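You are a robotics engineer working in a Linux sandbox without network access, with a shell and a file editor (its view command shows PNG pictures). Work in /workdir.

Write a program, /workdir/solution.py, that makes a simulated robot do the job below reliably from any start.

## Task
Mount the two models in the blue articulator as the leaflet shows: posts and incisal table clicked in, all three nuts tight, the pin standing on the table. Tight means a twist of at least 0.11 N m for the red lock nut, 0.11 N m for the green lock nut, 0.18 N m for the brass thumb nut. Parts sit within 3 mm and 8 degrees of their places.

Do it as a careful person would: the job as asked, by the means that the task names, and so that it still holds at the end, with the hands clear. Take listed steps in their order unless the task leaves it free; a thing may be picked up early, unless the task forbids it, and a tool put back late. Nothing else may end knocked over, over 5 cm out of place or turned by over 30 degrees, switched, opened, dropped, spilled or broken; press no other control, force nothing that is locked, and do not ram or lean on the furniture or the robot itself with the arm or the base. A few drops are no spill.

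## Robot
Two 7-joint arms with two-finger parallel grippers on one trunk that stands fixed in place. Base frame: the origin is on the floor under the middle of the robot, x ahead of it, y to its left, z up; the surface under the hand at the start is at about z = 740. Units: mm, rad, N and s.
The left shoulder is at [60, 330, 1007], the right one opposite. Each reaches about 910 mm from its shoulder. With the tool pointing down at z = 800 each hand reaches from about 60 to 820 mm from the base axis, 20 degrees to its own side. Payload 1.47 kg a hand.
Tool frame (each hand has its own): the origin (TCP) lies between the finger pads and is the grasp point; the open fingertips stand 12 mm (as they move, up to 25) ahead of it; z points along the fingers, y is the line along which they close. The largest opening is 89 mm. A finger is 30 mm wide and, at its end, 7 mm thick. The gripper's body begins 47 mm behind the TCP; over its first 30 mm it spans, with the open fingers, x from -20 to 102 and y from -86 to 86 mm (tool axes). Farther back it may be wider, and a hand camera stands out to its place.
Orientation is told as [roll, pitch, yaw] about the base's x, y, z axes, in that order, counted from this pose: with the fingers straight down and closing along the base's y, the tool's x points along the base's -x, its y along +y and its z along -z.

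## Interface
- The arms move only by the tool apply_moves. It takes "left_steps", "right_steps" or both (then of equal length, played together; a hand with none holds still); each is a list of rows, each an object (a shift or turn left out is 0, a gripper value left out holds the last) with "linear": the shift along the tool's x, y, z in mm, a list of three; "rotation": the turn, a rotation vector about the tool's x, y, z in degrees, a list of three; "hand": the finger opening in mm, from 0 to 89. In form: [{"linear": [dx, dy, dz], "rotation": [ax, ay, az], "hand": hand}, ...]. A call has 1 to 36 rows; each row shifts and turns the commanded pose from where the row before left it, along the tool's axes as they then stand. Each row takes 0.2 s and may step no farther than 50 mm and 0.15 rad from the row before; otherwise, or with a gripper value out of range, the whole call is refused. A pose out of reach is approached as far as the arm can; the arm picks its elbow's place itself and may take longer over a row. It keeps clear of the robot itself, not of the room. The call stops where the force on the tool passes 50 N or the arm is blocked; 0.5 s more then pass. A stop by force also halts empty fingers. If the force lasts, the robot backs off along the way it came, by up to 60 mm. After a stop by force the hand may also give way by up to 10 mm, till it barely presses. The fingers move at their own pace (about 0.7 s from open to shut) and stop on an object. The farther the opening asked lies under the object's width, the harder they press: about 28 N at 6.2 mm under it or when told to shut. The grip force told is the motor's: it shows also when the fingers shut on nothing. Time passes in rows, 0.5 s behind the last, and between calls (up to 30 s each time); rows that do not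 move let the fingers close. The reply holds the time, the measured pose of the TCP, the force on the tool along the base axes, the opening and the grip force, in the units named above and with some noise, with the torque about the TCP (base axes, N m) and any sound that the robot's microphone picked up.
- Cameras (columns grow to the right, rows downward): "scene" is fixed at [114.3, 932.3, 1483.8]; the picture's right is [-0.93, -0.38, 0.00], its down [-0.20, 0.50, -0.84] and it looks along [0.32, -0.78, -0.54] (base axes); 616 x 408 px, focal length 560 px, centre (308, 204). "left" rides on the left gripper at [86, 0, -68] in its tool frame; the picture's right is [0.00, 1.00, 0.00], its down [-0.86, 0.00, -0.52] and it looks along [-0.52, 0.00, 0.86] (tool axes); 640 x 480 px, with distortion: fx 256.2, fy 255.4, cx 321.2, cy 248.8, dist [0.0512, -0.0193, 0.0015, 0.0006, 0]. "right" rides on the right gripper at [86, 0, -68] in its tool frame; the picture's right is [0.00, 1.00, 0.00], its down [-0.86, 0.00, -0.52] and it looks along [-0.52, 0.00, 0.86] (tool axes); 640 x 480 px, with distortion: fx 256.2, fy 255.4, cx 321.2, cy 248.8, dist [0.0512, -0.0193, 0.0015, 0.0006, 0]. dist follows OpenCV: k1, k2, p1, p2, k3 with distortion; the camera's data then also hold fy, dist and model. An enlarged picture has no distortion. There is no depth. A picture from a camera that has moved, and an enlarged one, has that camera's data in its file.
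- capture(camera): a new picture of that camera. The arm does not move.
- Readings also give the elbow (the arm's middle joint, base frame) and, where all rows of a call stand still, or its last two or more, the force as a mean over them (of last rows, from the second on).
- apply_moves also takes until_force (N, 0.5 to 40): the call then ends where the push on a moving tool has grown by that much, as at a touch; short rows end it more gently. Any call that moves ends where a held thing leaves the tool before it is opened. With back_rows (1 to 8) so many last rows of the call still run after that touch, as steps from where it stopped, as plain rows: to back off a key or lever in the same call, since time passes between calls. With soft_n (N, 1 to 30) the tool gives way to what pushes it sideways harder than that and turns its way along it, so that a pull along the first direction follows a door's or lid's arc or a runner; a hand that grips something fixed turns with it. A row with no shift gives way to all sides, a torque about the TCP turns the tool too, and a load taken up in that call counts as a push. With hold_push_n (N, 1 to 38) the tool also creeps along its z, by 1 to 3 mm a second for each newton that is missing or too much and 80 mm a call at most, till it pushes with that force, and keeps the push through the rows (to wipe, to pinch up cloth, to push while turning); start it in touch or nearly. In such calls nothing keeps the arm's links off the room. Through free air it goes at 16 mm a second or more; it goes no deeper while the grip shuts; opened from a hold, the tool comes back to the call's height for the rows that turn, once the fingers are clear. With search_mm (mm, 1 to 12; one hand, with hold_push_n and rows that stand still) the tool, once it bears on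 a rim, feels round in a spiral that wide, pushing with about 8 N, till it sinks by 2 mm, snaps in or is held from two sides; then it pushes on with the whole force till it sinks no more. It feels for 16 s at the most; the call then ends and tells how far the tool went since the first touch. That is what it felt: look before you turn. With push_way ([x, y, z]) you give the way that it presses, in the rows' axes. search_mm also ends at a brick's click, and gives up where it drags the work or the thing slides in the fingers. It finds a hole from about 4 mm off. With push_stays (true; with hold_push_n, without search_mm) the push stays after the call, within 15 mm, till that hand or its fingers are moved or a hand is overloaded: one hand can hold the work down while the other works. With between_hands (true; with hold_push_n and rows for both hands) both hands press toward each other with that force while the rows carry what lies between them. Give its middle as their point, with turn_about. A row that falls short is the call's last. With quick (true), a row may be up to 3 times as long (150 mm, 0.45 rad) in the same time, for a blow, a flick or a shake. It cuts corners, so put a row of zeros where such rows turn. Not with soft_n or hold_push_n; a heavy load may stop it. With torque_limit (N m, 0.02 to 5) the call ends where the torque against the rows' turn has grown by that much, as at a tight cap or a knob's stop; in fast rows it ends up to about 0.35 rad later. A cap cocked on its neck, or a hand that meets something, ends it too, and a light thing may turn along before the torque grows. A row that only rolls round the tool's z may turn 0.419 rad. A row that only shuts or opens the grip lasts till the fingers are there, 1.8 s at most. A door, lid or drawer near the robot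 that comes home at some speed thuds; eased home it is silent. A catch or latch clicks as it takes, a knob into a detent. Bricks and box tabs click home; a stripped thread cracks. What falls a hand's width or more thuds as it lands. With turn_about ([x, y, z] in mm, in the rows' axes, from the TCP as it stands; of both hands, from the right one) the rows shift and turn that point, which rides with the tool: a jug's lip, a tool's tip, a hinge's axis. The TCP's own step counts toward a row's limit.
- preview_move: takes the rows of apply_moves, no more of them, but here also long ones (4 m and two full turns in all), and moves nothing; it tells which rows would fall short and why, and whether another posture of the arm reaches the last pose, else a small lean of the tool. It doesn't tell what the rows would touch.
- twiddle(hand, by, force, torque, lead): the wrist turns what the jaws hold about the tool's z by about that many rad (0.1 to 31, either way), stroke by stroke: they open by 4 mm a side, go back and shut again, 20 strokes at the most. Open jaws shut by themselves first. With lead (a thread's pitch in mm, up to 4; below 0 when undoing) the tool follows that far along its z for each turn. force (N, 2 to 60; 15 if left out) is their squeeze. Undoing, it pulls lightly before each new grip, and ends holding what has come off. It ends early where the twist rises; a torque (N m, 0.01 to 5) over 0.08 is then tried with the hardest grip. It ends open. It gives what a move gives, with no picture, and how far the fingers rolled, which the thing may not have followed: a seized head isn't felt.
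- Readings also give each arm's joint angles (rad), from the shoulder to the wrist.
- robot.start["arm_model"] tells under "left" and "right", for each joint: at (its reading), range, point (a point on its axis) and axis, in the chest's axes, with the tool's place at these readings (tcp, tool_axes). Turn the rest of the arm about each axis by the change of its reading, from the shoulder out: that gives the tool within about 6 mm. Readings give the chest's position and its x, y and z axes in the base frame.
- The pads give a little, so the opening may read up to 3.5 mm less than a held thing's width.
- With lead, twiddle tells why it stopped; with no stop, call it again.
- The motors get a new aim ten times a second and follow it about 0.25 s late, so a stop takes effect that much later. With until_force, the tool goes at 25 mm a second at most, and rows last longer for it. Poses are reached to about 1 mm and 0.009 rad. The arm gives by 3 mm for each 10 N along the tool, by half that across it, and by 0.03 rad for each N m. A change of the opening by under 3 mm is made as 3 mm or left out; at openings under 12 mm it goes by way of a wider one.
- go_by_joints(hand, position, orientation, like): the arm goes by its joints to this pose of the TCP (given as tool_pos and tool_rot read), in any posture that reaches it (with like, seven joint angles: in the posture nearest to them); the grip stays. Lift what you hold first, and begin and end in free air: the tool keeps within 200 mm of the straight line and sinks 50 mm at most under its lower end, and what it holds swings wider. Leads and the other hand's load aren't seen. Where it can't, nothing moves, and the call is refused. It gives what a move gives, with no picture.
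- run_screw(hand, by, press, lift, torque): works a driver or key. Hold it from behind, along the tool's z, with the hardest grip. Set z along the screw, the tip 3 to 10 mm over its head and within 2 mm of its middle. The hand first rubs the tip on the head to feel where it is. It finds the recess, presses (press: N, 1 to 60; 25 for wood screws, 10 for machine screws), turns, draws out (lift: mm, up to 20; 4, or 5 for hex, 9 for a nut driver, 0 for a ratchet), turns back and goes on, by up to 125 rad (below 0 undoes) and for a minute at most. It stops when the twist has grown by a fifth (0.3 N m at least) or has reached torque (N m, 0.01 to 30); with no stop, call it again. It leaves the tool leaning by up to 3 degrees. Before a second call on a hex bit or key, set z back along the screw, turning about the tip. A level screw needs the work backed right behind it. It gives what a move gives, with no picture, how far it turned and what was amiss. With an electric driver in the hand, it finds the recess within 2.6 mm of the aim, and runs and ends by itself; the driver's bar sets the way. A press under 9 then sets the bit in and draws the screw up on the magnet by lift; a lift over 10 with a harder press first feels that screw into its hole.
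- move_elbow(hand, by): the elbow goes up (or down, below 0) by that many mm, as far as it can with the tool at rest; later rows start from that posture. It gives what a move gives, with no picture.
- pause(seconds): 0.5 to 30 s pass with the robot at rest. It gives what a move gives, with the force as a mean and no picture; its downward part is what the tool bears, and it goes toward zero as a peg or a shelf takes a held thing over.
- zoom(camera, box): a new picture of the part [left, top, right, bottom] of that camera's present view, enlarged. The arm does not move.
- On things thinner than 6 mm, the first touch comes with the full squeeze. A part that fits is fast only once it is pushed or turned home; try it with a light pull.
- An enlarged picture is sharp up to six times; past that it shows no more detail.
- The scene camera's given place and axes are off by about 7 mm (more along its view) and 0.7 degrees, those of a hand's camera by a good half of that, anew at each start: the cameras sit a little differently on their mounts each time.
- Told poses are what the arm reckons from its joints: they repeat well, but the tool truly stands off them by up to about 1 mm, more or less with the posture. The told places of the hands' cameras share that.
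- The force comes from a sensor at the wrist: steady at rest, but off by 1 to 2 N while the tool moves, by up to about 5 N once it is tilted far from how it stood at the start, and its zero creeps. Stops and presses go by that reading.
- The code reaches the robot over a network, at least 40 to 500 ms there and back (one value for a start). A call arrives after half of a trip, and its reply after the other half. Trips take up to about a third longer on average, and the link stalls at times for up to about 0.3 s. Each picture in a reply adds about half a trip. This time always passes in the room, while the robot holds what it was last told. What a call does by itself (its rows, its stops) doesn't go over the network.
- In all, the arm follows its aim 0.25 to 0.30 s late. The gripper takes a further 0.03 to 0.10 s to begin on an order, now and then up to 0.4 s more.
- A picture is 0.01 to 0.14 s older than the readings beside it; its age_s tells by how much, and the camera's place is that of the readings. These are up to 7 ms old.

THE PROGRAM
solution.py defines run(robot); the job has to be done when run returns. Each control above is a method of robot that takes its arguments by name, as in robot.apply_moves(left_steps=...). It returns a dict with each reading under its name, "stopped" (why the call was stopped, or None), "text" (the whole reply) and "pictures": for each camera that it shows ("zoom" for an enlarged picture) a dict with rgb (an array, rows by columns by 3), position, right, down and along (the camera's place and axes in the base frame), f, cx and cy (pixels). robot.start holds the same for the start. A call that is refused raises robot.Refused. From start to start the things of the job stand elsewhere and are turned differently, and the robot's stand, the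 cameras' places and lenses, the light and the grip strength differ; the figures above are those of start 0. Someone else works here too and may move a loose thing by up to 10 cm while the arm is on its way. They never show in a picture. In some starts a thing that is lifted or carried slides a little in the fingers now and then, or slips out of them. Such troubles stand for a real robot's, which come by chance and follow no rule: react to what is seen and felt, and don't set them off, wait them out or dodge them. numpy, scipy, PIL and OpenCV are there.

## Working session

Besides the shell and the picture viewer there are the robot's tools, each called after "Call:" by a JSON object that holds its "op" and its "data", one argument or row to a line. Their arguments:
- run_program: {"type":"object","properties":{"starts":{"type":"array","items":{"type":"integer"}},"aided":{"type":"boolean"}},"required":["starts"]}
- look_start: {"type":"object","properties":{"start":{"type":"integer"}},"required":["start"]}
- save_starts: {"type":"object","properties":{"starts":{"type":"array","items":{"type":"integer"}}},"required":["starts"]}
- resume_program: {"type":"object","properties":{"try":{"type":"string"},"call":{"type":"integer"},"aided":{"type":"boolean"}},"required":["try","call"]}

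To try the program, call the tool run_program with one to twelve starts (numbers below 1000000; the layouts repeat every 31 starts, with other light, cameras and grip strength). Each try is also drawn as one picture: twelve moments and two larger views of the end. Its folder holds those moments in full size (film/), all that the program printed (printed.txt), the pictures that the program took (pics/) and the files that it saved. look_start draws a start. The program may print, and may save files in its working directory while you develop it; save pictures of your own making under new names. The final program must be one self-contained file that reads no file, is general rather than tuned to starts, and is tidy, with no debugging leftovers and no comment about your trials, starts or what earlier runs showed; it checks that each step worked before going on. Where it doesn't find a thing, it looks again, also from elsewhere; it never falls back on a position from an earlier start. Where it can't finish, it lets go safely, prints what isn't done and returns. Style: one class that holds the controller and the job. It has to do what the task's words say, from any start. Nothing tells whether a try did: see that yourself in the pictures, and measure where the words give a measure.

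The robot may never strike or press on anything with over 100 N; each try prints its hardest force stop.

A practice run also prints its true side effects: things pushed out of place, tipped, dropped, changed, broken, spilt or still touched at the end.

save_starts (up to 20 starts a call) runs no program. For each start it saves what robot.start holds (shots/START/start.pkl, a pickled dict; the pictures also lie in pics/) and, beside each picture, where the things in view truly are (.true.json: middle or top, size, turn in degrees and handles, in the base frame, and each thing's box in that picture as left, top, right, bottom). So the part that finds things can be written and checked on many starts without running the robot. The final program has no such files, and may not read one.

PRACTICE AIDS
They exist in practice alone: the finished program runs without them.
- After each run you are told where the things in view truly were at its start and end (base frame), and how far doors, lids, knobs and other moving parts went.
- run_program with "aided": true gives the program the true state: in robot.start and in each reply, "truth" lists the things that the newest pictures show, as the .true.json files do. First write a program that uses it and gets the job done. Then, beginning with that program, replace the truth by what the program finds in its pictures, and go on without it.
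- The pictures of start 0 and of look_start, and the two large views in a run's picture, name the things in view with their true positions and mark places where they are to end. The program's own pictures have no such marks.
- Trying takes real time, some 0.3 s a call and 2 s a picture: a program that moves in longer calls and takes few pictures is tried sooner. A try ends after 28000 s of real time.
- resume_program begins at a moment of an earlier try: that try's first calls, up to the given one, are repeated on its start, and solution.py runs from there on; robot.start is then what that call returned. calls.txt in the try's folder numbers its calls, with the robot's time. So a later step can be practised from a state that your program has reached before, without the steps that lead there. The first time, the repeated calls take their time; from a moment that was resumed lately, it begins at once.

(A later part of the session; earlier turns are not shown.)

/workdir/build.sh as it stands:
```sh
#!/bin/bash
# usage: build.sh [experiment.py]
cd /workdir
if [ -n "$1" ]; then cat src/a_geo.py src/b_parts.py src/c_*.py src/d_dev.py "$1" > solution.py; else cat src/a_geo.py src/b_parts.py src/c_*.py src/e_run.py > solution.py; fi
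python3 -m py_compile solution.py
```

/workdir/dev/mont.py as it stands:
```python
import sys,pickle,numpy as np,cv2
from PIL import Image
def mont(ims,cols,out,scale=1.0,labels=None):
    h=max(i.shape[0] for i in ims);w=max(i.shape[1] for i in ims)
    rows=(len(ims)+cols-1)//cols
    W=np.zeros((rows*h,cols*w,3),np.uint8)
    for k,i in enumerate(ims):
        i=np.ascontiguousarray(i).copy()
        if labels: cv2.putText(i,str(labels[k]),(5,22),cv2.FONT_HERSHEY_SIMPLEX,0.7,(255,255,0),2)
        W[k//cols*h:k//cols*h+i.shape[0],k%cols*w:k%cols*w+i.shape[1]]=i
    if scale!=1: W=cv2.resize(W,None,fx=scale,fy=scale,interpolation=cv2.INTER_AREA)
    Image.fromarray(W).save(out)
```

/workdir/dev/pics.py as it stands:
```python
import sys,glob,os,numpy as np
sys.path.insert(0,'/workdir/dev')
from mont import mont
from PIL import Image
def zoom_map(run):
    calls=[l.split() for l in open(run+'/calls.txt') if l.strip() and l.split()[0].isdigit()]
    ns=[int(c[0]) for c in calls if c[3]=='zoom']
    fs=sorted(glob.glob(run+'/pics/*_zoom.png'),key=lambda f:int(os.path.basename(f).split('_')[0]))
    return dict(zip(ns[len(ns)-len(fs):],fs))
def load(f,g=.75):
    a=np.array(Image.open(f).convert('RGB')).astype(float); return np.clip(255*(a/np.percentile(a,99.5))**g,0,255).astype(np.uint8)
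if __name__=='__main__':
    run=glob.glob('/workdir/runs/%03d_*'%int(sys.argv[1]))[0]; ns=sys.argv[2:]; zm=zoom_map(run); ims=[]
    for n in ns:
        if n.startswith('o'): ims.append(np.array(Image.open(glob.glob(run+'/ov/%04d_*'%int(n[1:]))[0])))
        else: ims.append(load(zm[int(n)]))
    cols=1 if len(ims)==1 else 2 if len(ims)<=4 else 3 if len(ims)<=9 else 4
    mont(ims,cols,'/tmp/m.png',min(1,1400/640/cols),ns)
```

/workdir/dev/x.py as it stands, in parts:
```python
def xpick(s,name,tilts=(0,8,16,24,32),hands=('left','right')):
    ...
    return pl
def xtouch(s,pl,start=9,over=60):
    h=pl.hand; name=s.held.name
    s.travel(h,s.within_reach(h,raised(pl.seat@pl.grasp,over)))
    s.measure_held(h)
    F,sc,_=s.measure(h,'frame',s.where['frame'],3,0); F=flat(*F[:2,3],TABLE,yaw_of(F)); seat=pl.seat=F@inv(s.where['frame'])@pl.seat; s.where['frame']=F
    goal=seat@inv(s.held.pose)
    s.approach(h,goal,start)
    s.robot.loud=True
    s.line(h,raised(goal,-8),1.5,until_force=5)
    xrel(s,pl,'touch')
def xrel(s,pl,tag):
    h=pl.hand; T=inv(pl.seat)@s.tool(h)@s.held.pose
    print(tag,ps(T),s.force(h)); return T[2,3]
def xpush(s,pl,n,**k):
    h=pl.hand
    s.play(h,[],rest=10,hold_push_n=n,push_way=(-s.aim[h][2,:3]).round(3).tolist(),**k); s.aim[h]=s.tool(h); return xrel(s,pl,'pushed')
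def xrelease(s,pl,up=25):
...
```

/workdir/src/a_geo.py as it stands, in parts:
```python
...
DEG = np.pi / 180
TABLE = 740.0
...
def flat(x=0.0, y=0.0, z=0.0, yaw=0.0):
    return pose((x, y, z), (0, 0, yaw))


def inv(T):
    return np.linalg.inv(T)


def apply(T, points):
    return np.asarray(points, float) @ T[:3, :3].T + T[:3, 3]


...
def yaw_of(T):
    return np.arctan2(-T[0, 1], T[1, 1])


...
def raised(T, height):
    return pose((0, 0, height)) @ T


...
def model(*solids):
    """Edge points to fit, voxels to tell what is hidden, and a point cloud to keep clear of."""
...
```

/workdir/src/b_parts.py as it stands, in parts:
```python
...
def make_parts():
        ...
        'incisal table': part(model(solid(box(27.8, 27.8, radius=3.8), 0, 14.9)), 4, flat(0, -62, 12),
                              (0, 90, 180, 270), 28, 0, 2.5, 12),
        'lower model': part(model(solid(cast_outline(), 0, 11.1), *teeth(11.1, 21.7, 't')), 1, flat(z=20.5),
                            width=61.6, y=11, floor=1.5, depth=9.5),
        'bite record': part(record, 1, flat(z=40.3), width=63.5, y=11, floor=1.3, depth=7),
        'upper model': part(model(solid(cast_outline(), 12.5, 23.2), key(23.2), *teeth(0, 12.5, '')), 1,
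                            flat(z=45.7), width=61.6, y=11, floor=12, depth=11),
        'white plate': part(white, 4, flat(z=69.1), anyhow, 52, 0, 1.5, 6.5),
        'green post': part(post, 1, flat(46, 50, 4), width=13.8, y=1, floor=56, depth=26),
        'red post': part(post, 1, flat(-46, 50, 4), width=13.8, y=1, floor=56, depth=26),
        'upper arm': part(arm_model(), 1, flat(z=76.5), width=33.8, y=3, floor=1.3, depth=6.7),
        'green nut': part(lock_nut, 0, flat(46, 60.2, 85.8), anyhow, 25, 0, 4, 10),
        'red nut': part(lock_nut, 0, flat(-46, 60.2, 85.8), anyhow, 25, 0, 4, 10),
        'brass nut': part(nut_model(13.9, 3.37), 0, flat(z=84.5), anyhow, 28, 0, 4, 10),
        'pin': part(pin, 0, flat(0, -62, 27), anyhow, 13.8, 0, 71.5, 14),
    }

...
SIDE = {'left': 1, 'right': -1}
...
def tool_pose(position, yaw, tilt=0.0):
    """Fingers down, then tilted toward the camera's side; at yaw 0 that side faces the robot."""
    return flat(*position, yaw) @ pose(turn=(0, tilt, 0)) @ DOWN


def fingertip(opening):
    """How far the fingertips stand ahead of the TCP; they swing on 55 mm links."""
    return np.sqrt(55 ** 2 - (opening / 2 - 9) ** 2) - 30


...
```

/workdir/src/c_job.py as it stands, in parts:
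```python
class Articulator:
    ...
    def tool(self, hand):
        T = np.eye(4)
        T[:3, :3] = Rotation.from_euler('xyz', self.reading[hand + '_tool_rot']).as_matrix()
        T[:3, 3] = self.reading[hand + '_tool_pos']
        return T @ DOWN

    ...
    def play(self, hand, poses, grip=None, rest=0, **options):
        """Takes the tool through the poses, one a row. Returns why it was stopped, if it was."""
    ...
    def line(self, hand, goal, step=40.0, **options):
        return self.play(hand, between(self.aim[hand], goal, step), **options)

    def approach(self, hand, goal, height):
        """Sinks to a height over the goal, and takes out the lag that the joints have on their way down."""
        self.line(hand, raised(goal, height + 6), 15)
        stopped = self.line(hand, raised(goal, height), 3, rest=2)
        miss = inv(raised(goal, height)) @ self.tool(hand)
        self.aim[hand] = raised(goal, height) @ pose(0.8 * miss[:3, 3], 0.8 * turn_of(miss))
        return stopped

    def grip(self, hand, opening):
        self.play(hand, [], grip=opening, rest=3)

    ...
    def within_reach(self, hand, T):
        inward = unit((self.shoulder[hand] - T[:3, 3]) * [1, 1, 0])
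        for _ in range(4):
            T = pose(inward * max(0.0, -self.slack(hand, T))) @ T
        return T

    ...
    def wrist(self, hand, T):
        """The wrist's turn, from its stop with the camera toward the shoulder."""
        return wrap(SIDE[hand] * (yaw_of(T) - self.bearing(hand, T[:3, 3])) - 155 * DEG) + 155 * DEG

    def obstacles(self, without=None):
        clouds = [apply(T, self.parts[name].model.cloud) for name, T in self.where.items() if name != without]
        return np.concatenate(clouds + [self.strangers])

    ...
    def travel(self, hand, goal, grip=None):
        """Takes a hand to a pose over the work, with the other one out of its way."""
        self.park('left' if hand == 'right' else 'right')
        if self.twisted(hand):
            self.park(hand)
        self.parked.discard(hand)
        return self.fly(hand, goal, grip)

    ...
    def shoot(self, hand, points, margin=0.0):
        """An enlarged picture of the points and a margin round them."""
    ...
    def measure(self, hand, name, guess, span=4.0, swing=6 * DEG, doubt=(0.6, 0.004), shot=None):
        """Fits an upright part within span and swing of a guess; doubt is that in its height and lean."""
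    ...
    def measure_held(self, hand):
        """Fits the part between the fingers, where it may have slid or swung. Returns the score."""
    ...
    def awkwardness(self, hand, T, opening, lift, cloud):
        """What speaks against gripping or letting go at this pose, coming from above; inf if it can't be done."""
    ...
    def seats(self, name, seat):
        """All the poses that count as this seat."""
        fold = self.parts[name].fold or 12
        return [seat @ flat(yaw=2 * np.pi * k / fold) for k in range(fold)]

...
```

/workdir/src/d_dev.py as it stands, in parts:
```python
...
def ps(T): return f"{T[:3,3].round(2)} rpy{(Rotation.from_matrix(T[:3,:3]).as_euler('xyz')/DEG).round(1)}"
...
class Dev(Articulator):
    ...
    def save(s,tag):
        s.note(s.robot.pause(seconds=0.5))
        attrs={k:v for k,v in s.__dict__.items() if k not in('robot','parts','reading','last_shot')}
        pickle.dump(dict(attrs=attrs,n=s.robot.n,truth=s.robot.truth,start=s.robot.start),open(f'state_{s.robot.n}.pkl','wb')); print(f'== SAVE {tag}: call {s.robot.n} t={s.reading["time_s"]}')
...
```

```bash
cd /workdir; cut -c1-330 runs/011_start0/printed.txt | head -36; python3 dev/pics.py 11 o242 o219
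```

```text
[3.063, -1.134, -1.765, 1.292, -1.091, 1.522, 1.265]
PLAN green post left 19.4 [719.36 165.97 826.84] rpy[180.  -8. -15.]
  #180 measure green post 0.73 [719.58 164.49 746.55] rpy[  -0.    -0.6 -104.8] d=[ 1.4 -0.1  0.5] (0.2s)
   #182 t=359.9  until_force=6 [720.0, 165.7, 827.3] F [0.1, 0.6, 0.1] M [-0.1, 0.02, -0.01] w 26.0 | 
   #183 t=361.6  [720.1, 165.7, 827.4] F [0.0, 0.4, 0.3] M [-0.08, 0.0, 0.0] w 13.9 | 
   #184 t=363.4  [719.6, 165.9, 867.1] F [0.3, 0.3, -0.7] M [-0.04, 0.04, 0.0] w 13.9 | 
  #185 held green post 0.53 change [-0.99 -0.76  0.11] rpy[-0.7  0.5  0.2] w=13.9
  #187 held green post 0.49 change [-0.09 -0.13 -0.18] rpy[ 0.1 -0.1 -0.1] w=13.9
  #188 measure frame 0.76 [562.   -57.11 740.03] rpy[ -0.   -0.  -83.8] d=[-0.1 -0.6  0. ] (0.1s)
   #191 t=373.3  until_force=5 [617.8, -97.4, 842.2] F [0.2, 0.5, 0.1] M [-0.06, 0.03, 0.0] w 13.9 | stopped in row 5 (left hand): TOUCH; 
touch [ 0.31  1.08 17.26] rpy[ 0.1 -0.1 -0. ] [0.2 0.5 0.1]
   #192 t=376.1  hold_push_n=10 push_way=[-0.151, -0.009, 0.988] [618.2, -98.0, 842.3] F [-2.8, 2.3, 9.6] M [0.12, 0.23, 0.03] w 13.9 | 
pushed [ 0.63  1.41 17.36] rpy[0.1 0.1 0.1] [-2.8  2.3  9.6]
   #193 t=378.9  hold_push_n=36 push_way=[-0.151, -0.005, 0.988] [624.8, -98.7, 828.2] F [0.5, 4.0, 24.4] M [0.31, 0.08, -0.01] w 13.9 | 
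pushed [2.91 9.76 3.29] rpy[ 1.4 -0.5  0.3] [ 0.5  4.  24.4]
   #194 t=381.4  [624.4, -98.6, 828.0] F [0.4, 0.4, -0.4] M [-0.06, 0.05, -0.01] w 22.0 | 
  #197 measure frame 0.76 [562.06 -57.13 739.85] rpy[ -0.1   0.  -83.7] d=[ 0.   0.1 -0.1] (0.1s)
  #198 measure green post 0.27 [626.06 -95.86 747.61] rpy[  2.    0.9 -85. ] d=[-3.4 -0.3  0.4] rel [45.47 59.4   7.61] rpy[ 2.   0.9 -1.2] (0.1s)
== SAVE green post: call 199 t=386.5
PLAN red post left 12.8 [707.97 115.54 826.96] rpy[180.   0. -15.]
  #201 measure red post 0.78 [706.63 115.01 746.37] rpy[   0.3   -0.1 -104.8] d=[ 0.9 -0.2  0.4] (0.1s)
   #203 t=393.1  until_force=6 [707.6, 114.7, 827.2] F [0.1, 0.6, -0.1] M [-0.09, 0.03, 0.0] w 26.0 | 
   #204 t=394.8  [707.6, 114.6, 827.4] F [0.0, 0.4, 0.0] M [-0.09, 0.01, 0.01] w 13.9 | 
   #205 t=396.6  [708.1, 114.3, 866.7] F [0.2, 0.7, -0.8] M [-0.11, 0.03, 0.01] w 13.9 | 
  #206 held red post 0.58 change [ 0.15 -1.26  0.3 ] rpy[-1.1  0.2  0.5] w=13.9
  #208 held red post 0.62 change [-0.04 -0.04 -0.08] rpy[-0.   0.  -0.1] w=13.9
  #209 measure frame 0.76 [561.9  -57.41 740.47] rpy[  0.1  -0.1 -83.8] d=[ 0.3 -0.2  0.5] (0.1s)
   #212 t=406.2  until_force=5 [607.7, -5.8, 839.4] F [0.2, 0.6, -0.6] M [-0.08, 0.01, 0.01] w 13.9 | stopped in row 6 (left hand): TOUCH; 
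touch [-0.44 -0.13 14.56] rpy[-0.   0.2  0. ] [ 0.2  0.6 -0.6]
   #213 t=409.0  hold_push_n=10 push_way=[-0.019, -0.002, 1.0] [608.8, -6.1, 826.8] F [-4.0, 2.9, 9.3] M [0.13, 0.26, 0.05] w 13.9 | 
pushed [-0.19  0.69  1.96] rpy[-0.2  0.3  0. ] [-4.   2.9  9.3]
   #214 t=411.8  hold_push_n=36 push_way=[-0.016, -0.0, 1.0] [613.6, -6.4, 802.6] F [-4.0, 6.4, 24.9] M [0.33, 0.34, 0.03] w 13.9 | heard: snap
pushed [  1.21   6.55 -22.25] rpy[ 0.6 -0.1 -0.1] [-4.   6.4 24.9]
   #215 t=414.5  [613.5, -6.4, 802.7] F [0.2, 0.5, -0.3] M [-0.07, 0.03, 0.0] w 22.0 | 
  #218 measure frame 0.67 [562.27 -57.83 740.47] rpy[  0.   -0.  -84.8] d=[0.5 0.3 0.5] (0.1s)
  #219 measure red post 0.35 [609.38  -7.03 722.37] rpy[ -0.2  -0.2 -88. ] d=[-0.2 -3.9  0.7] (0.1s)
```

View /tmp/m.png

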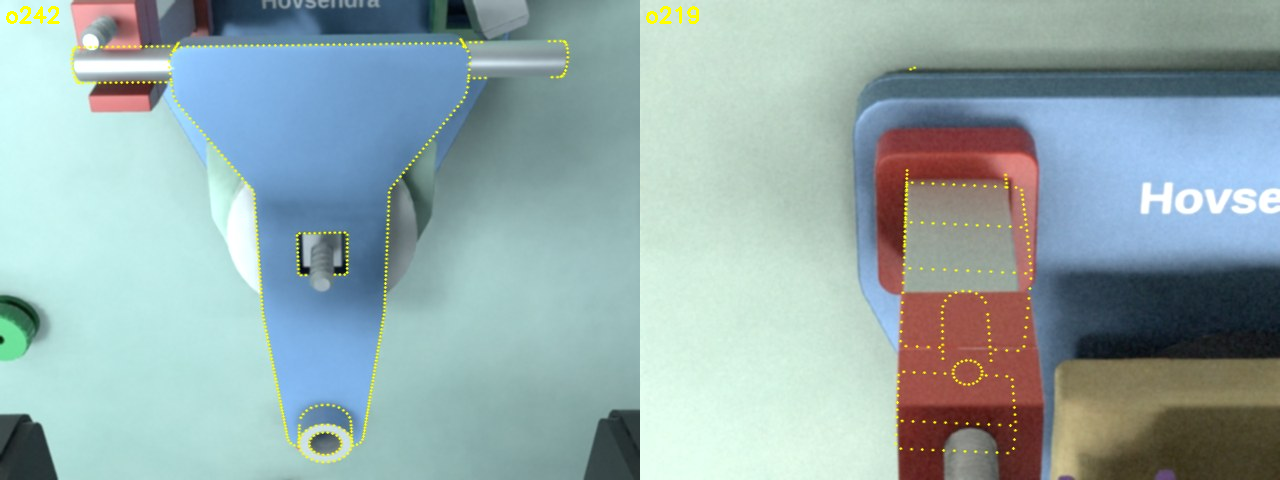

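```bash
cd /workdir
sed -i 's/width=13.8, y=1, floor=56, depth=26/width=13.8, y=1, floor=47, depth=30/' src/b_parts.py
cat >> dev/x.py <<'EOF'
def xpress(s,name,h,top,n=38):
    T=s.where[name]; best=None
    for turn in (90,270):
        G=flat(*T[:3,3],yaw_of(T))@tool_pose((0,0,top+fingertip(8)),turn*DEG)
        for hand in SIDE:
            c=s.awkwardness(hand,G,8,30,s.obstacles(name))+(hand!=h)
            if best is None or c<best[0]: best=(c,hand,G)
    c,h,G=best; print('press',h,c)
    s.travel(h,s.within_reach(h,raised(G,45)),8); s.approach(h,G,16); s.robot.loud=True
    s.line(h,raised(G,-4),2,until_force=5); print('touch',ps(inv(G)@s.tool(h)))
    s.play(h,[],rest=12,hold_push_n=n); print('pressed',ps(inv(G)@s.tool(h)),{k:v for k,v in s.reading.items() if k not in('text','truth','pictures','arm_model') and not k.startswith(('left','right','chest'))})
    s.line(h,raised(s.aim[h],25),10); s.robot.loud=False; s.line(h,s.within_reach(h,raised(s.aim[h],40)),grip=89,rest=2)
    F=s.measure(h,'frame',s.where['frame'],3,0)[0]; s.where['frame']=flat(*F[:2,3],TABLE,yaw_of(F))
    s.where[name]=s.measure(h,name,s.where[name],3,doubt=(1.5,.02))[0]
EOF
sed -i 's/def xtouch(s,pl,start=9,over=60):/def xtouch(s,pl,start=9,over=60,off=(0,0,0)):/; s/    goal=seat@inv(s.held.pose)$/    goal=seat@pose(off)@inv(s.held.pose)/' dev/x.py
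cat dev/x.py > dev/e3.py; cat >> dev/e3.py <<'EOF'
def run(robot):
    s=Dev(robot,'/workdir/runs/009_start0/state_175.pkl')
    for name,off in (('green post',(1.5,1,0)),('red post',(0,-2,0))):
        pl=xpick(s,name); xtouch(s,pl,21,off=off); xpush(s,pl,12,search_mm=4); s.measure_held(pl.hand); xrel(s,pl,'seen'); xrelease(s,pl,45); xpress(s,name,pl.hand,81.8)
    pl=xpick(s,'upper arm'); xtouch(s,pl,26); xpush(s,pl,8); xrelease(s,pl,35)
EOF
./build.sh dev/e3.py
```

```text
(no output)
```

Call:
{"op": "resume_program", "data": {
  "try": "009_start0",
  "call": 175,
  "aided": true
}}

```text
start 0: the program ran to its end; ended at 536 s after 93 calls; force stops 0; side effects: none; picture: runs/012_start0/film.png
truly, at the start (base frame, mm): articulator frame middle [556.0, -57.0, 750.0], turned -84.0 degrees; incisal pin middle [695.0, 70.0, 789.0], turned -105.0 degrees; black mounting plate middle [565.0, 76.0, 746.0], turned -110.0 degrees; white mounting plate middle [596.0, 182.0, 755.0], turned -55.0 degrees; yellow lower model middle [397.0, 199.0, 752.0], turned 79.0 degrees; purple bite record middle [401.0, -307.0, 744.0], turned 52.0 degrees; green upper model middle [722.0, -86.0, 754.0], turned -23.0 degrees; upper arm middle [618.0, -245.0, 748.0], turned 172.0 degrees; red post middle [710.0, 115.0, 793.0], turned -105.0 degrees; red lock nut middle [421.0, -68.0, 747.0], turned 64.0 degrees; green post middle [723.0, 165.0, 793.0], turned -105.0 degrees; green lock nut middle [467.0, 70.0, 747.0], turned 162.0 degrees; incisal table middle [506.0, -157.0, 747.0], turned -2.0 degrees; brass thumb nut middle [361.0, -57.0, 747.0], turned 157.0 degrees; small steel ring middle [499.0, 345.0, 767.0], turned -90.0 degrees; premolar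 die middle [519.0, -384.0, 763.0], turned -90.0 degrees
truly, at the end (base frame, mm): articulator frame middle [554.0, -58.0, 750.0], turned -82.0 degrees; incisal pin middle [695.0, 70.0, 789.0], turned -105.0 degrees; black mounting plate middle [561.0, -57.0, 758.0], turned 98.0 degrees; white mounting plate middle [561.0, -58.0, 824.0], turned 98.0 degrees; yellow lower model middle [561.0, -57.0, 772.0], turned -82.0 degrees; purple bite record middle [558.0, -58.0, 784.0], turned -82.0 degrees; green upper model middle [560.0, -58.0, 800.0], turned -82.0 degrees; upper arm middle [552.0, -60.0, 825.0], turned -82.0 degrees; red post middle [607.0, -4.0, 792.0], turned -82.0 degrees; red lock nut middle [421.0, -68.0, 747.0], turned 64.0 degrees; green post middle [620.0, -95.0, 791.0], turned -82.0 degrees; green lock nut middle [467.0, 70.0, 747.0], turned 162.0 degrees; incisal table middle [500.0, -66.0, 760.0], turned 8.0 degrees; brass thumb nut middle [361.0, -57.0, 747.0], turned 157.0 degrees; large steel ring middle [499.0, 425.0, 767.0], turned -90.0 degrees; ring carrier middle [549.0, 560.0, 747.0], turned -90.0 degrees
 as far along as the tool got", 'the left tool went since the first touch': [-2.4, 1.2, -0.5], 'stopped in row 10 (left hand)': 'it sank and bears again, or is held from two sides; the commanded pose is now the measured one', 'stopped in row 11 (right hand)': "the force on the tool changed by as much as was asked; the commanded pose now lies on the row's line, as far along as the tool got", 'heard': 'snap', 'stopped in row 3 (right hand)': 'the held thing left the tool; the commanded pose is now the measured one', 'stopped in row 17 (left hand)': "the force on the tool changed by as much as was asked; the commanded pose now lies on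 the row's line, as far along as the tool got"}
   #243 t=491.2  [605.8, -5.3, 852.0] F [-0.2, 1.2, 6.5] M [-0.08, 0.12, 0.01] w 8.1 | 
  #245 measure frame 0.71 [560.39 -57.11 740.14] rpy[  0.    0.  -82.3] d=[-0.3 -0.1  0.1] (0.3s)
  #246 measure red post 0.78 [604.39  -4.76 745.72] rpy[  0.4   0.1 -82.1] d=[-0.4  0.  -0.6] rel [-46.01  50.59   5.72] rpy[0.4 0.1 0.3] (0.1s)
PLAN upper arm right 7.0 [ 616.4  -256.39  765.73] rpy[-180.    0.  -98.]
  #249 measure upper arm 0.75 [ 616.38 -253.91  739.3 ] rpy[ -0.1  -0.  172.1] d=[ 0.4  0.6 -0.7] (0.1s)
   #251 t=508.8  until_force=6 [616.6, -257.2, 765.4] F [0.1, 0.2, 0.0] M [-0.01, 0.03, 0.01] w 45.9 | 
   #252 t=510.6  [616.5, -257.2, 765.5] F [0.1, 0.1, 0.6] M [-0.09, 0.18, 0.0] w 34.1 | 
   #253 t=512.4  [616.2, -257.4, 805.2] F [0.2, 0.0, -1.2] M [0.03, 0.06, 0.01] w 34.1 | 
  #254 held upper arm 0.78 change [-0.49  0.5  -0.13] rpy[ 0.1  0.1 -0.1] w=34.1
  #256 held upper arm 0.76 change [-0.   -0.09 -0.01] rpy[ 0.  -0.1  0. ] w=34.1
  #257 measure frame 0.71 [561.08 -57.68 739.27] rpy[  0.2  -0.  -82.4] d=[ 0.7  0.6 -0.7] (0.1s)
   #260 t=526.4  until_force=5 [564.2, -57.5, 848.3] F [-0.2, -0.2, 0.6] M [0.07, 0.08, 0.02] w 34.1 | stopped in row 18 (right hand): TOUCH; 
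touch [0.38 0.26 6.16] rpy[ 0.  -0.1  0.3] [-0.2 -0.2  0.6]
   #261 t=529.2  hold_push_n=8 push_way=[-0.002, -0.002, 1.0] [565.2, -57.1, 848.1] F [-1.2, -1.1, 7.4] M [0.06, 0.09, 0.0] w 34.1 | 
pushed [0.07 1.46 5.94] rpy[0.4 0.  0.3] [-1.2 -1.1  7.4]
   #262 t=530.8  [563.7, -57.9, 843.9] F [0.2, 0.1, -0.3] M [0.01, 0.06, 0.0] w 41.2 | 
  #265 measure frame 0.74 [560.8  -57.27 739.17] rpy[  0.2   0.  -82.4] d=[-0.4 -0.2 -0.8] (0.1s)
  #266 measure upper arm 0.51 [564.3  -57.89 821.58] rpy[  1.8   0.5 -82.3] d=[ 0.6  1.7 -0.9] rel [ 1.08  3.39 81.58] rpy[1.8 0.5 0.2] (0.1s)
== SAVE upper arm: call 267 t=535.9
```

```bash
cd /workdir; cut -c1-420 runs/012_start0/printed.txt | grep -v "measure frame" | head -52
```

```text
PLAN green post left 22.5 [719.63 165.9  817.86] rpy[180.  -8. -15.]
  #180 measure green post 0.80 [720.75 165.77 746.58] rpy[   0.1   -0.1 -104.9] d=[-0.2  0.7  0.6] (0.3s)
   #182 t=358.4  until_force=6 [720.5, 165.1, 819.0] F [0.1, 0.5, -0.2] M [-0.08, 0.02, 0.0] w 25.7 | 
   #183 t=360.0  [720.6, 165.2, 819.2] F [0.2, 0.8, 0.1] M [-0.06, 0.0, 0.0] w 13.9 | 
   #184 t=361.9  [720.0, 165.4, 859.5] F [0.2, 0.8, -0.7] M [-0.12, 0.02, -0.02] w 13.9 | 
  #185 held green post 0.53 change [ 0.78 -1.66 -0.18] rpy[-0.6  0.1 -0.2] w=13.9
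  #190 held green post 0.54 change [-0.17  2.78  0.36] rpy[ 1.7  0.  -0.1] w=13.9
   #194 t=382.3  until_force=5 [618.8, -99.3, 834.2] F [0.1, 0.4, 0.0] M [-0.1, -0.03, 0.0] w 13.9 | stopped in row 6 (left hand): TOUCH; 
touch [ 1.8   1.14 17.73] rpy[-0.   0.2  0.3] [0.1 0.4 0. ]
   #195 t=391.1  hold_push_n=12 push_way=[-0.122, 0.002, 0.993] search_mm=4 [619.7, -95.1, 818.2] F [0.1, 0.4, 1.3] M [-0.08, 0.02, -0.01] w 13.9 | the left tool went since the first touch: [0.4, 4.4, -15.9] / stopped in row 10 (left hand): it sank and bears again, or is held from two sides; the commanded pose is now the measured one
pushed [-0.76  1.78  1.74] rpy[-0.6 -1.   0.4] [0.1 0.4 1.3]
  #196 held green post 0.62 change [ 0.06 -0.84 -0.03] rpy[-0.4  0.   0.3] w=13.9
seen [-0.69  0.94  1.72] rpy[-1.  -0.9  0.7] [0.1 0.4 1.3]
   #197 t=393.1  [619.7, -95.2, 818.2] F [0.1, 0.6, -0.1] M [-0.08, 0.03, -0.01] w 22.3 | 
  #201 measure green post 0.72 [617.2  -96.95 746.75] rpy[ -0.2   0.1 -83.5] d=[ 0.3 -0.8  1. ] rel [46.19 50.15  6.75] rpy[-0.2  0.1 -0. ] (0.1s)
== SAVE green post: call 202 t=398.6
press right 2.7165058680534657
   #208 t=414.8  until_force=5 [617.9, -97.4, 851.5] F [-0.1, 0.1, 0.5] M [-0.01, 0.02, 0.02] w 8.7 | stopped in row 11 (right hand): TOUCH; 
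touch [0.64 0.52 1.82] rpy[ 0.2  0.  -0.1]
   #209 t=418.1  hold_push_n=38 [620.0, -95.1, 850.1] F [-10.4, -7.0, 37.3] M [-0.38, 0.56, 0.07] w 6.5 | heard: snap
pressed [ 2.99 -1.52  3.22] rpy[-0.4  0.7 -0.5] {'stopped': None, 'time_s': 418.1, 'stopped in row 6 (left hand)': "the force on the tool changed by as much as was asked; the commanded pose now lies on the row's line, as far along as the tool got", 'the left tool went since the first touch': [0.4, 4.4, -15.9], 'stopped in row 10 (left hand)': 'it sank and bears again, or is held from two sides; the commanded pose is 
   #210 t=419.6  [617.8, -97.9, 850.7] F [-0.2, 0.1, 0.1] M [0.03, -0.01, 0.01] w 8.4 | stopped in row 3 (right hand): the held thing left the tool; the commanded pose is now the measured one
  #213 measure green post 0.76 [617.83 -97.11 744.34] rpy[ -0.2  -0.4 -83.6] d=[ 0.2  0.6 -2.4] rel [46.45 50.31  4.34] rpy[-0.2 -0.4 -0. ] (0.1s)
PLAN red post left 16.7 [707.97 115.54 817.96] rpy[180.   0. -15.]
  #217 measure red post 0.79 [706.9  114.8  746.59] rpy[   0.3   -0.1 -104.9] d=[1.  0.2 0.6] (0.1s)
   #219 t=437.3  until_force=6 [707.7, 115.1, 816.7] F [0.1, 0.8, -0.3] M [-0.12, 0.02, 0.01] w 26.0 | 
   #220 t=438.9  [707.8, 115.0, 817.0] F [0.2, 0.6, 0.0] M [-0.12, 0.04, 0.0] w 13.9 | 
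   #221 t=440.9  [707.8, 115.3, 856.8] F [0.6, 0.8, -0.9] M [-0.12, 0.1, 0.0] w 13.9 | 
  #222 held red post 0.63 change [-0.27 -1.56 -0.13] rpy[-1.   0.1  0.2] w=13.9
  #225 held red post 0.60 change [-0.06 -0.32 -0.13] rpy[-0.1 -0.  -0.2] w=13.9
   #229 t=454.1  until_force=5 [607.2, -5.2, 816.5] F [0.9, 1.0, 0.0] M [-0.07, 0.04, -0.01] w 13.9 | stopped in row 17 (left hand): TOUCH; 
touch [-0.01 -0.93  1.79] rpy[-0.1 -0.1  0.3] [0.9 1.  0. ]
   #230 t=471.6  hold_push_n=12 push_way=[-0.016, -0.002, 1.0] search_mm=4 [604.6, -4.0, 815.7] F [7.2, 1.0, 5.5] M [-0.08, -0.35, 0.05] w 13.9 | the left tool went since the first touch: [-2.4, 1.2, -0.5]
pushed [-1.03 -1.54  0.97] rpy[ 1.4 -0.5 -0.4] [7.2 1.  5.5]
  #231 held red post 0.64 change [-0.12 -0.56  0.44] rpy[-0.9  0.1  0.2] w=13.9
seen [-1.16 -2.11  1.4 ] rpy[ 0.5 -0.4 -0.2] [7.2 1.  5.5]
   #232 t=474.1  [604.5, -4.1, 815.8] F [0.5, 0.6, -0.3] M [-0.09, 0.07, -0.01] w 22.0 | 
  #236 measure red post 0.78 [604.38  -5.12 746.33] rpy[  0.4  -0.1 -83. ] d=[0.6 0.2 0.9] rel [-45.92  50.48   6.33] rpy[ 0.4 -0.1 -0.7] (0.1s)
== SAVE red post: call 237 t=479.4
press left 1.908950941466971
   #241 t=486.6  until_force=5 [605.0, -4.3, 851.9] F [0.3, 0.5, 2.6] M [-0.07, 0.07, 0.02] w 7.8 | 
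touch [ 0.72 -0.74  1.  ] rpy[ 0.  -0.1 -0.1]
   #242 t=489.8  hold_push_n=38 [608.5, -6.6, 851.7] F [-8.9, 7.1, 37.2] M [0.16, 0.65, -0.03] w 8.4 | 
pressed [3.91 1.97 1.2 ] rpy[-0.6  0.6 -0.1] {'stopped': None, 'time_s': 489.8, 'stopped in row 6 (left hand)': "the force on the tool changed by as much as was asked; the commanded pose now lies on the row's line, as far along as the tool got", 'the left tool went since the first touch': [-2.4, 1.2, -0.5], 'stopped in row 10 (left hand)': 'it sank and bears again, or is held from two sides; the commanded pose is now
   #243 t=491.2  [605.8, -5.3, 852.0] F [-0.2, 1.2, 6.5] M [-0.08, 0.12, 0.01] w 8.1 | 
  #246 measure red post 0.78 [604.39  -4.76 745.72] rpy[  0.4   0.1 -82.1] d=[-0.4  0.  -0.6] rel [-46.01  50.59   5.72] rpy[0.4 0.1 0.3] (0.1s)
PLAN upper arm right 7.0 [ 616.4  -256.39  765.73] rpy[-180.    0.  -98.]
  #249 measure upper arm 0.75 [ 616.38 -253.91  739.3 ] rpy[ -0.1  -0.  172.1] d=[ 0.4  0.6 -0.7] (0.1s)
   #251 t=508.8  until_force=6 [616.6, -257.2, 765.4] F [0.1, 0.2, 0.0] M [-0.01, 0.03, 0.01] w 45.9 | 
   #252 t=510.6  [616.5, -257.2, 765.5] F [0.1, 0.1, 0.6] M [-0.09, 0.18, 0.0] w 34.1 | 
   #253 t=512.4  [616.2, -257.4, 805.2] F [0.2, 0.0, -1.2] M [0.03, 0.06, 0.01] w 34.1 | 
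  #254 held upper arm 0.78 change [-0.49  0.5  -0.13] rpy[ 0.1  0.1 -0.1] w=34.1
```

```bash
cd /workdir
python3 - <<'EOF'
s=open('/workdir/dev/x.py').read()
s=s.replace("def xpress(s,name,h,top,n=38):","def xpress(s,name,h,top,n=38,**kw):")
s=s.replace("""s.play(h,[],rest=12,hold_push_n=n); print('pressed',ps(inv(G)@s.tool(h)),{k:v for k,v in s.reading.items() if k not in('text','truth','pictures','arm_model') and not k.startswith(('left','right','chest'))})
    s.line(h,raised(s.aim[h],25),10);""","""
    for n in (10,20,30,38): s.play(h,[],rest=8,hold_push_n=n,**kw); print('pressed',ps(inv(G)@s.tool(h)))
    for k in range(5): s.line(h,raised(s.aim[h],6),10,rest=1)
    s.line(h,raised(s.aim[h],25),10);""")
open('/workdir/dev/x.py','w').write(s)
EOF
cat dev/x.py > dev/e3.py; cat >> dev/e3.py <<'EOF'
def run(robot):
    s=Dev(robot,'/workdir/runs/012_start0/state_237.pkl')
    xpress(s,'red post','left',81.8,soft_n=2)
    s.save('pressed')
    pl=xpick(s,'upper arm'); xtouch(s,pl,26,off=(0,1.2,0)); xpush(s,pl,8,soft_n=1); xrelease(s,pl,35)
EOF
./build.sh dev/e3.py
```

```text
(no output)
```

Call:
{"op": "resume_program", "data": {
  "try": "012_start0",
  "call": 237,
  "aided": true
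}}

```text
start 0: the program ran to its end; ended at 542 s after 42 calls; force stops 0; side effects: none; picture: runs/013_start0/film.png
truly, at the start (base frame, mm): articulator frame middle [556.0, -57.0, 750.0], turned -84.0 degrees; incisal pin middle [695.0, 70.0, 789.0], turned -105.0 degrees; black mounting plate middle [565.0, 76.0, 746.0], turned -110.0 degrees; white mounting plate middle [596.0, 182.0, 755.0], turned -55.0 degrees; yellow lower model middle [397.0, 199.0, 752.0], turned 79.0 degrees; purple bite record middle [401.0, -307.0, 744.0], turned 52.0 degrees; green upper model middle [722.0, -86.0, 754.0], turned -23.0 degrees; upper arm middle [618.0, -245.0, 748.0], turned 172.0 degrees; red post middle [710.0, 115.0, 793.0], turned -105.0 degrees; red lock nut middle [421.0, -68.0, 747.0], turned 64.0 degrees; green post middle [723.0, 165.0, 793.0], turned -105.0 degrees; green lock nut middle [467.0, 70.0, 747.0], turned 162.0 degrees; incisal table middle [506.0, -157.0, 747.0], turned -2.0 degrees; brass thumb nut middle [361.0, -57.0, 747.0], turned 157.0 degrees; small steel ring middle [499.0, 345.0, 767.0], turned -90.0 degrees; premolar die middle [519.0, -384.0, 763.0], turned -90.0 degrees
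truly, at the end (base frame, mm): articulator frame middle [556.0, -57.0, 750.0], turned -83.0 degrees; incisal pin middle [694.0, 70.0, 789.0], turned -105.0 degrees; black mounting plate middle [563.0, -56.0, 758.0], turned 97.0 degrees; white mounting plate middle [563.0, -57.0, 824.0], turned 97.0 degrees; yellow lower model middle [562.0, -57.0, 772.0], turned -83.0 degrees; purple bite record middle [559.0, -57.0, 784.0], turned -83.0 degrees; green upper model middle [562.0, -57.0, 800.0], turned -83.0 degrees; upper arm middle [555.0, -57.0, 825.0], turned -83.0 degrees; red post middle [610.0, -5.0, 791.0], turned -83.0 degrees; red lock nut middle [421.0, -68.0, 747.0], turned 64.0 degrees; green post middle [621.0, -96.0, 791.0], turned -83.0 degrees; green lock nut middle [467.0, 70.0, 747.0], turned 162.0 degrees; incisal table middle [501.0, -64.0, 760.0], turned 7.0 degrees; brass thumb nut middle [361.0, -57.0, 747.0], turned 157.0 degrees; large steel ring middle [499.0, 425.0, 767.0], turned -90.0 degrees; ring carrier middle [549.0, 560.0, 747.0], turned -90.0 degrees
2.4 ] rpy[ 0.6  0.  -0.2]
   #245 t=483.8  hold_push_n=38 soft_n=2 [604.9, -5.8, 850.5] F [0.6, 0.8, 37.5] M [-0.06, 0.04, -0.02] w 8.4 | 
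pressed [0.44 0.74 2.4 ] rpy[ 0.4  0.4 -0.2]
   #246 t=485.0  [604.9, -5.8, 850.5] F [3.8, -0.8, 29.5] M [-0.15, -0.11, -0.01] w 8.1 | 
   #247 t=486.3  [604.7, -5.2, 850.6] F [6.2, -2.9, 21.4] M [-0.28, -0.21, 0.01] w 8.1 | 
   #248 t=487.5  [604.3, -3.9, 850.8] F [7.2, -2.7, 14.7] M [-0.25, -0.28, 0.0] w 8.4 | 
   #249 t=488.7  [602.7, -2.6, 851.4] F [7.3, -1.7, 9.7] M [-0.2, -0.23, 0.0] w 8.1 | 
   #250 t=489.9  [598.2, -2.3, 851.5] F [2.3, -1.0, 4.2] M [-0.2, -0.09, 0.0] w 8.1 | 
   #251 t=491.3  [597.0, -0.7, 872.3] F [0.5, 0.7, -0.2] M [-0.11, 0.08, 0.0] w 7.8 | 
  #253 measure frame 0.71 [561.6  -57.07 739.57] rpy[  0.1   0.  -83.4] d=[-0.2  1.1 -0.4] (0.2s)
  #254 measure red post 0.79 [606.34  -5.2  745.35] rpy[  0.1  -0.  -83.3] d=[ 0.3  1.9 -1. ] rel [-46.37  50.42   5.35] rpy[ 0.1 -0.   0.1] (0.1s)
== SAVE pressed: call 255 t=495.0
PLAN upper arm right 6.9 [ 616.4  -256.39  765.73] rpy[-180.    0.  -98.]
  #260 measure upper arm 0.75 [ 616.4  -254.07  739.41] rpy[ -0.   -0.  172.1] d=[ 0.3  0.7 -0.6] (0.1s)
   #262 t=512.9  until_force=6 [614.4, -256.5, 765.5] F [0.3, -0.2, 0.0] M [0.04, 0.06, 0.02] w 45.9 | 
   #263 t=514.5  [614.5, -256.5, 765.8] F [0.4, 0.1, 0.0] M [-0.01, 0.02, 0.03] w 34.1 | 
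   #264 t=516.3  [614.6, -257.2, 806.1] F [0.3, -0.3, -1.3] M [0.06, 0.07, 0.02] w 34.1 | 
  #265 held upper arm 0.78 change [ 1.42  0.21 -0.  ] rpy[ 0.1  0.  -0.2] w=34.1
  #268 held upper arm 0.78 change [-0.01 -0.08 -0.02] rpy[ 0.  -0.1  0. ] w=34.1
  #269 measure frame 0.72 [562.31 -57.2  739.27] rpy[  0.2  -0.  -83.5] d=[ 0.2  0.7 -0.7] (0.1s)
   #272 t=532.1  until_force=5 [566.0, -56.5, 842.6] F [-0.4, -0.2, -0.2] M [-0.04, 0.02, 0.04] w 34.1 | stopped in row 20 (right hand): TOUCH; 
touch [-0.41  1.25  0.28] rpy[ 0.2 -0.  -0. ] [-0.4 -0.2 -0.2]
   #273 t=534.9  hold_push_n=8 push_way=[-0.0, 0.009, 1.0] soft_n=1 [565.7, -56.5, 842.3] F [-0.7, 0.3, 7.8] M [-0.08, 0.16, 0.01] w 34.1 | 
pushed [-0.45  1.08 -0.03] rpy[ 0.5 -0.  -0. ] [-0.7  0.3  7.8]
   #274 t=536.9  [565.8, -56.5, 842.4] F [0.4, 0.1, -0.2] M [0.0, 0.08, 0.02] w 41.2 | 
  #277 measure frame 0.74 [562.23 -57.02 739.1 ] rpy[  0.1  -0.  -83.6] d=[-0.2 -0.1 -0.9] (0.1s)
  #278 measure upper arm 0.70 [563.09 -56.65 816.68] rpy[  0.2  -0.1 -83.6] d=[-0.  -0.3  0.2] rel [-0.27  0.89 76.68] rpy[ 0.2 -0.1 -0. ] (0.1s)
== SAVE upper arm: call 279 t=542.1
```

```bash
cd /workdir; cut -c1-320 runs/013_start0/printed.txt | head -22
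```

```text
press left 1.908950941466971
   #241 t=474.2  until_force=5 [605.1, -5.7, 852.2] F [0.4, 0.4, 0.6] M [-0.07, 0.08, 0.0] w 7.8 | stopped in row 11 (left hand): TOUCH; 
touch [0.65 0.66 0.7 ] rpy[-0.1  0.1 -0.1]
   #242 t=476.6  hold_push_n=10 soft_n=2 [606.0, -6.5, 851.9] F [-0.8, 1.0, 10.0] M [0.0, 0.14, 0.02] w 7.8 | 
pressed [1.44 1.57 1.  ] rpy[-0.2  0.1 -0.2]
   #243 t=479.0  hold_push_n=20 soft_n=2 [606.6, -7.1, 851.6] F [-1.0, 1.3, 18.7] M [0.02, 0.15, 0.01] w 8.1 | 
pressed [1.97 2.23 1.3 ] rpy[ 0.1 -0.2 -0.2]
   #244 t=481.4  hold_push_n=30 soft_n=2 [605.3, -6.3, 850.5] F [-2.7, 2.3, 29.5] M [0.04, 0.11, -0.01] w 8.4 | heard: snap
pressed [0.77 1.28 2.4 ] rpy[ 0.6  0.  -0.2]
   #245 t=483.8  hold_push_n=38 soft_n=2 [604.9, -5.8, 850.5] F [0.6, 0.8, 37.5] M [-0.06, 0.04, -0.02] w 8.4 | 
pressed [0.44 0.74 2.4 ] rpy[ 0.4  0.4 -0.2]
   #246 t=485.0  [604.9, -5.8, 850.5] F [3.8, -0.8, 29.5] M [-0.15, -0.11, -0.01] w 8.1 | 
   #247 t=486.3  [604.7, -5.2, 850.6] F [6.2, -2.9, 21.4] M [-0.28, -0.21, 0.01] w 8.1 | 
   #248 t=487.5  [604.3, -3.9, 850.8] F [7.2, -2.7, 14.7] M [-0.25, -0.28, 0.0] w 8.4 | 
   #249 t=488.7  [602.7, -2.6, 851.4] F [7.3, -1.7, 9.7] M [-0.2, -0.23, 0.0] w 8.1 | 
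   #250 t=489.9  [598.2, -2.3, 851.5] F [2.3, -1.0, 4.2] M [-0.2, -0.09, 0.0] w 8.1 | 
   #251 t=491.3  [597.0, -0.7, 872.3] F [0.5, 0.7, -0.2] M [-0.11, 0.08, 0.0] w 7.8 | 
  #253 measure frame 0.71 [561.6  -57.07 739.57] rpy[  0.1   0.  -83.4] d=[-0.2  1.1 -0.4] (0.2s)
  #254 measure red post 0.79 [606.34  -5.2  745.35] rpy[  0.1  -0.  -83.3] d=[ 0.3  1.9 -1. ] rel [-46.37  50.42   5.35] rpy[ 0.1 -0.   0.1] (0.1s)
== SAVE pressed: call 255 t=495.0
PLAN upper arm right 6.9 [ 616.4  -256.39  765.73] rpy[-180.    0.  -98.]
  #260 measure upper arm 0.75 [ 616.4  -254.07  739.41] rpy[ -0.   -0.  172.1] d=[ 0.3  0.7 -0.6] (0.1s)
```

```bash
cd /workdir
cat dev/x.py > dev/e5.py; cat >> dev/e5.py <<'EOF'
def roll(s,h,angle,step=0.2,**k):
    n=int(np.ceil(abs(angle)/step)); A=s.aim[h]
    return s.play(h,[A@flat(yaw=angle*(i+1)/n) for i in range(n)],**k)
def run(robot):
    s=Dev(robot,'/workdir/runs/013_start0/state_279.pkl')
    name='green nut'; p=s.parts[name]
    pl=xpick(s,name,(0,)); h=pl.hand
    # most wound-back wrist
    pl.seat=min((T for T in s.seats(name,pl.seat) if s.awkwardness(h,T@pl.grasp,32,40,s.obstacles(name))<100),key=lambda T:SIDE[h]*-s.wrist(h,T@pl.grasp))
    print(h,s.wrist(h,pl.seat@pl.grasp)/DEG)
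    xtouch(s,pl,16); s.save('nut on stud')
    xpush(s,pl,3,soft_n=1)
    for k in range(9):
        roll(s,h,0.5,hold_push_n=3,soft_n=1,rest=2); xrel(s,pl,'turned')
    s.grip(h,34); s.shoot(h,apply(pl.seat,p.model.corners),15)
    s.save('nut started')
EOF
./build.sh dev/e5.py
```

```text
(no output)
```

Call:
{"op": "resume_program", "data": {
  "try": "013_start0",
  "call": 279,
  "aided": true
}}

```text
start 0: the program ran to its end; ended at 592 s after 27 calls; force stops 0; side effects: none; picture: runs/014_start0/film.png
truly, at the start (base frame, mm): articulator frame middle [556.0, -57.0, 750.0], turned -84.0 degrees; incisal pin middle [695.0, 70.0, 789.0], turned -105.0 degrees; black mounting plate middle [565.0, 76.0, 746.0], turned -110.0 degrees; white mounting plate middle [596.0, 182.0, 755.0], turned -55.0 degrees; yellow lower model middle [397.0, 199.0, 752.0], turned 79.0 degrees; purple bite record middle [401.0, -307.0, 744.0], turned 52.0 degrees; green upper model middle [722.0, -86.0, 754.0], turned -23.0 degrees; upper arm middle [618.0, -245.0, 748.0], turned 172.0 degrees; red post middle [710.0, 115.0, 793.0], turned -105.0 degrees; red lock nut middle [421.0, -68.0, 747.0], turned 64.0 degrees; green post middle [723.0, 165.0, 793.0], turned -105.0 degrees; green lock nut middle [467.0, 70.0, 747.0], turned 162.0 degrees; incisal table middle [506.0, -157.0, 747.0], turned -2.0 degrees; brass thumb nut middle [361.0, -57.0, 747.0], turned 157.0 degrees; small steel ring middle [499.0, 345.0, 767.0], turned -90.0 degrees; premolar die middle [519.0, -384.0, 763.0], turned -90.0 degrees
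truly, at the end (base frame, mm): articulator frame middle [556.0, -57.0, 750.0], turned -83.0 degrees; incisal pin middle [694.0, 70.0, 789.0], turned -105.0 degrees; black mounting plate middle [563.0, -56.0, 758.0], turned 97.0 degrees; white mounting plate middle [564.0, -57.0, 824.0], turned 97.0 degrees; yellow lower model middle [562.0, -57.0, 772.0], turned -83.0 degrees; purple bite record middle [559.0, -57.0, 784.0], turned -83.0 degrees; green upper model middle [563.0, -57.0, 800.0], turned -83.0 degrees; upper arm middle [555.0, -58.0, 825.0], turned -83.0 degrees; red post middle [610.0, -5.0, 791.0], turned -83.0 degrees; red lock nut middle [421.0, -68.0, 747.0], turned 64.0 degrees; green post middle [621.0, -96.0, 791.0], turned -83.0 degrees; green lock nut middle [628.0, -95.0, 837.0], turned 78.0 degrees; incisal table middle [501.0, -64.0, 760.0], turned 7.0 degrees; brass thumb nut middle [361.0, -57.0, 747.0], turned 157.0 degrees; large steel ring middle [499.0, 425.0, 767.0], turned -90.0 degrees; post rack middle [706.0, 114.0, 752.0], turned -105.0 degrees
  0.02 -0.03] rpy[0. 0. 0.] w=24.8
  #289 measure frame 0.71 [562.55 -56.29 739.31] rpy[  0.   -0.1 -83.6] d=[-0.7  0.4 -0.7] (0.1s)
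   #292 t=568.1  until_force=5 [627.9, -95.3, 866.8] F [0.3, -0.2, 0.0] M [0.05, 0.08, 0.01] w 24.8 | stopped in row 7 (right hand): TOUCH; 
touch [ 0.36  0.37 11.03] rpy[0.  0.1 0.3] [ 0.3 -0.2  0. ]
   #293 t=569.3 pause seconds=0.5 [627.9, -95.3, 866.7] F [0.2, -0.2, 0.3] M [0.05, 0.09, 0.01] w 24.8 | 
== SAVE nut on stud: call 293 t=569.3
   #294 t=572.1  hold_push_n=3 push_way=[0.005, -0.002, 1.0] soft_n=1 [627.5, -95.2, 860.4] F [-1.3, -0.8, 3.8] M [-0.04, 0.14, 0.02] w 24.8 | 
pushed [-0.05  0.3   4.63] rpy[0.  0.1 0.3] [-1.3 -0.8  3.8]
   #295 t=574.0  hold_push_n=3 soft_n=1 [627.4, -95.0, 860.4] F [-0.3, -0.5, 4.4] M [-0.01, 0.1, 0.03] w 24.8 | 
turned [-0.06  0.43  4.63] rpy[  0.1  -0.  -28.7] [-0.3 -0.5  4.4]
   #296 t=575.8  hold_push_n=3 soft_n=1 [627.6, -95.0, 860.4] F [0.6, 0.3, 2.7] M [-0.05, 0.04, 0.03] w 24.8 | 
turned [0.12 0.45 4.63] rpy[  0.    0.1 -57.5] [0.6 0.3 2.7]
   #297 t=577.6  hold_push_n=3 soft_n=1 [627.9, -94.9, 860.4] F [-0.1, -0.1, 3.2] M [0.0, 0.05, 0.03] w 24.8 | 
turned [0.31 0.59 4.63] rpy[ -0.2   0.2 -86.3] [-0.1 -0.1  3.2]
   #298 t=579.4  hold_push_n=3 soft_n=1 [628.0, -95.1, 860.3] F [0.5, 0.0, 2.7] M [0.02, 0.02, 0.03] w 24.8 | 
turned [0.49 0.6  4.53] rpy[  -0.4    0.5 -114.9] [0.5 0.  2.7]
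   #299 t=581.2  hold_push_n=3 soft_n=1 [627.8, -95.0, 860.1] F [0.1, 0.1, 3.0] M [0.0, 0.06, 0.04] w 24.8 | 
turned [0.35 0.54 4.33] rpy[  -0.4    0.5 -143.5] [0.1 0.1 3. ]
   #300 t=583.1  hold_push_n=3 soft_n=1 [627.9, -95.3, 860.1] F [0.2, 0.4, 2.9] M [-0.14, -0.01, 0.03] w 24.8 | 
turned [0.5  0.23 4.33] rpy[  -0.4    0.3 -172.3] [0.2 0.4 2.9]
   #301 t=584.9  hold_push_n=3 soft_n=1 [627.9, -95.4, 860.0] F [0.5, 0.3, 3.3] M [-0.14, 0.06, 0.03] w 24.8 | 
turned [0.52 0.12 4.23] rpy[ -0.5   0.2 159.2] [0.5 0.3 3.3]
   #302 t=586.7  hold_push_n=3 soft_n=1 [627.9, -95.3, 860.0] F [0.5, -1.0, 3.0] M [-0.03, 0.04, 0.03] w 24.8 | 
turned [0.34 0.11 4.23] rpy[ -0.3   0.1 130.2] [ 0.5 -1.   3. ]
   #303 t=588.5  hold_push_n=3 soft_n=1 [627.7, -95.4, 859.9] F [0.3, -1.2, 3.0] M [0.01, 0.04, 0.02] w 24.8 | 
turned [ 0.16 -0.02  4.13] rpy[ -0.2   0.  101.6] [ 0.3 -1.2  3. ]
   #304 t=590.1  [627.4, -95.6, 859.2] F [0.1, -0.1, 0.3] M [0.02, 0.04, 0.01] w 34.1 | 
   #306 t=591.8 pause seconds=0.5 [627.5, -95.6, 859.2] F [0.1, -0.1, 0.1] M [0.01, 0.04, 0.01] w 34.1 | 
== SAVE nut started: call 306 t=591.8
```

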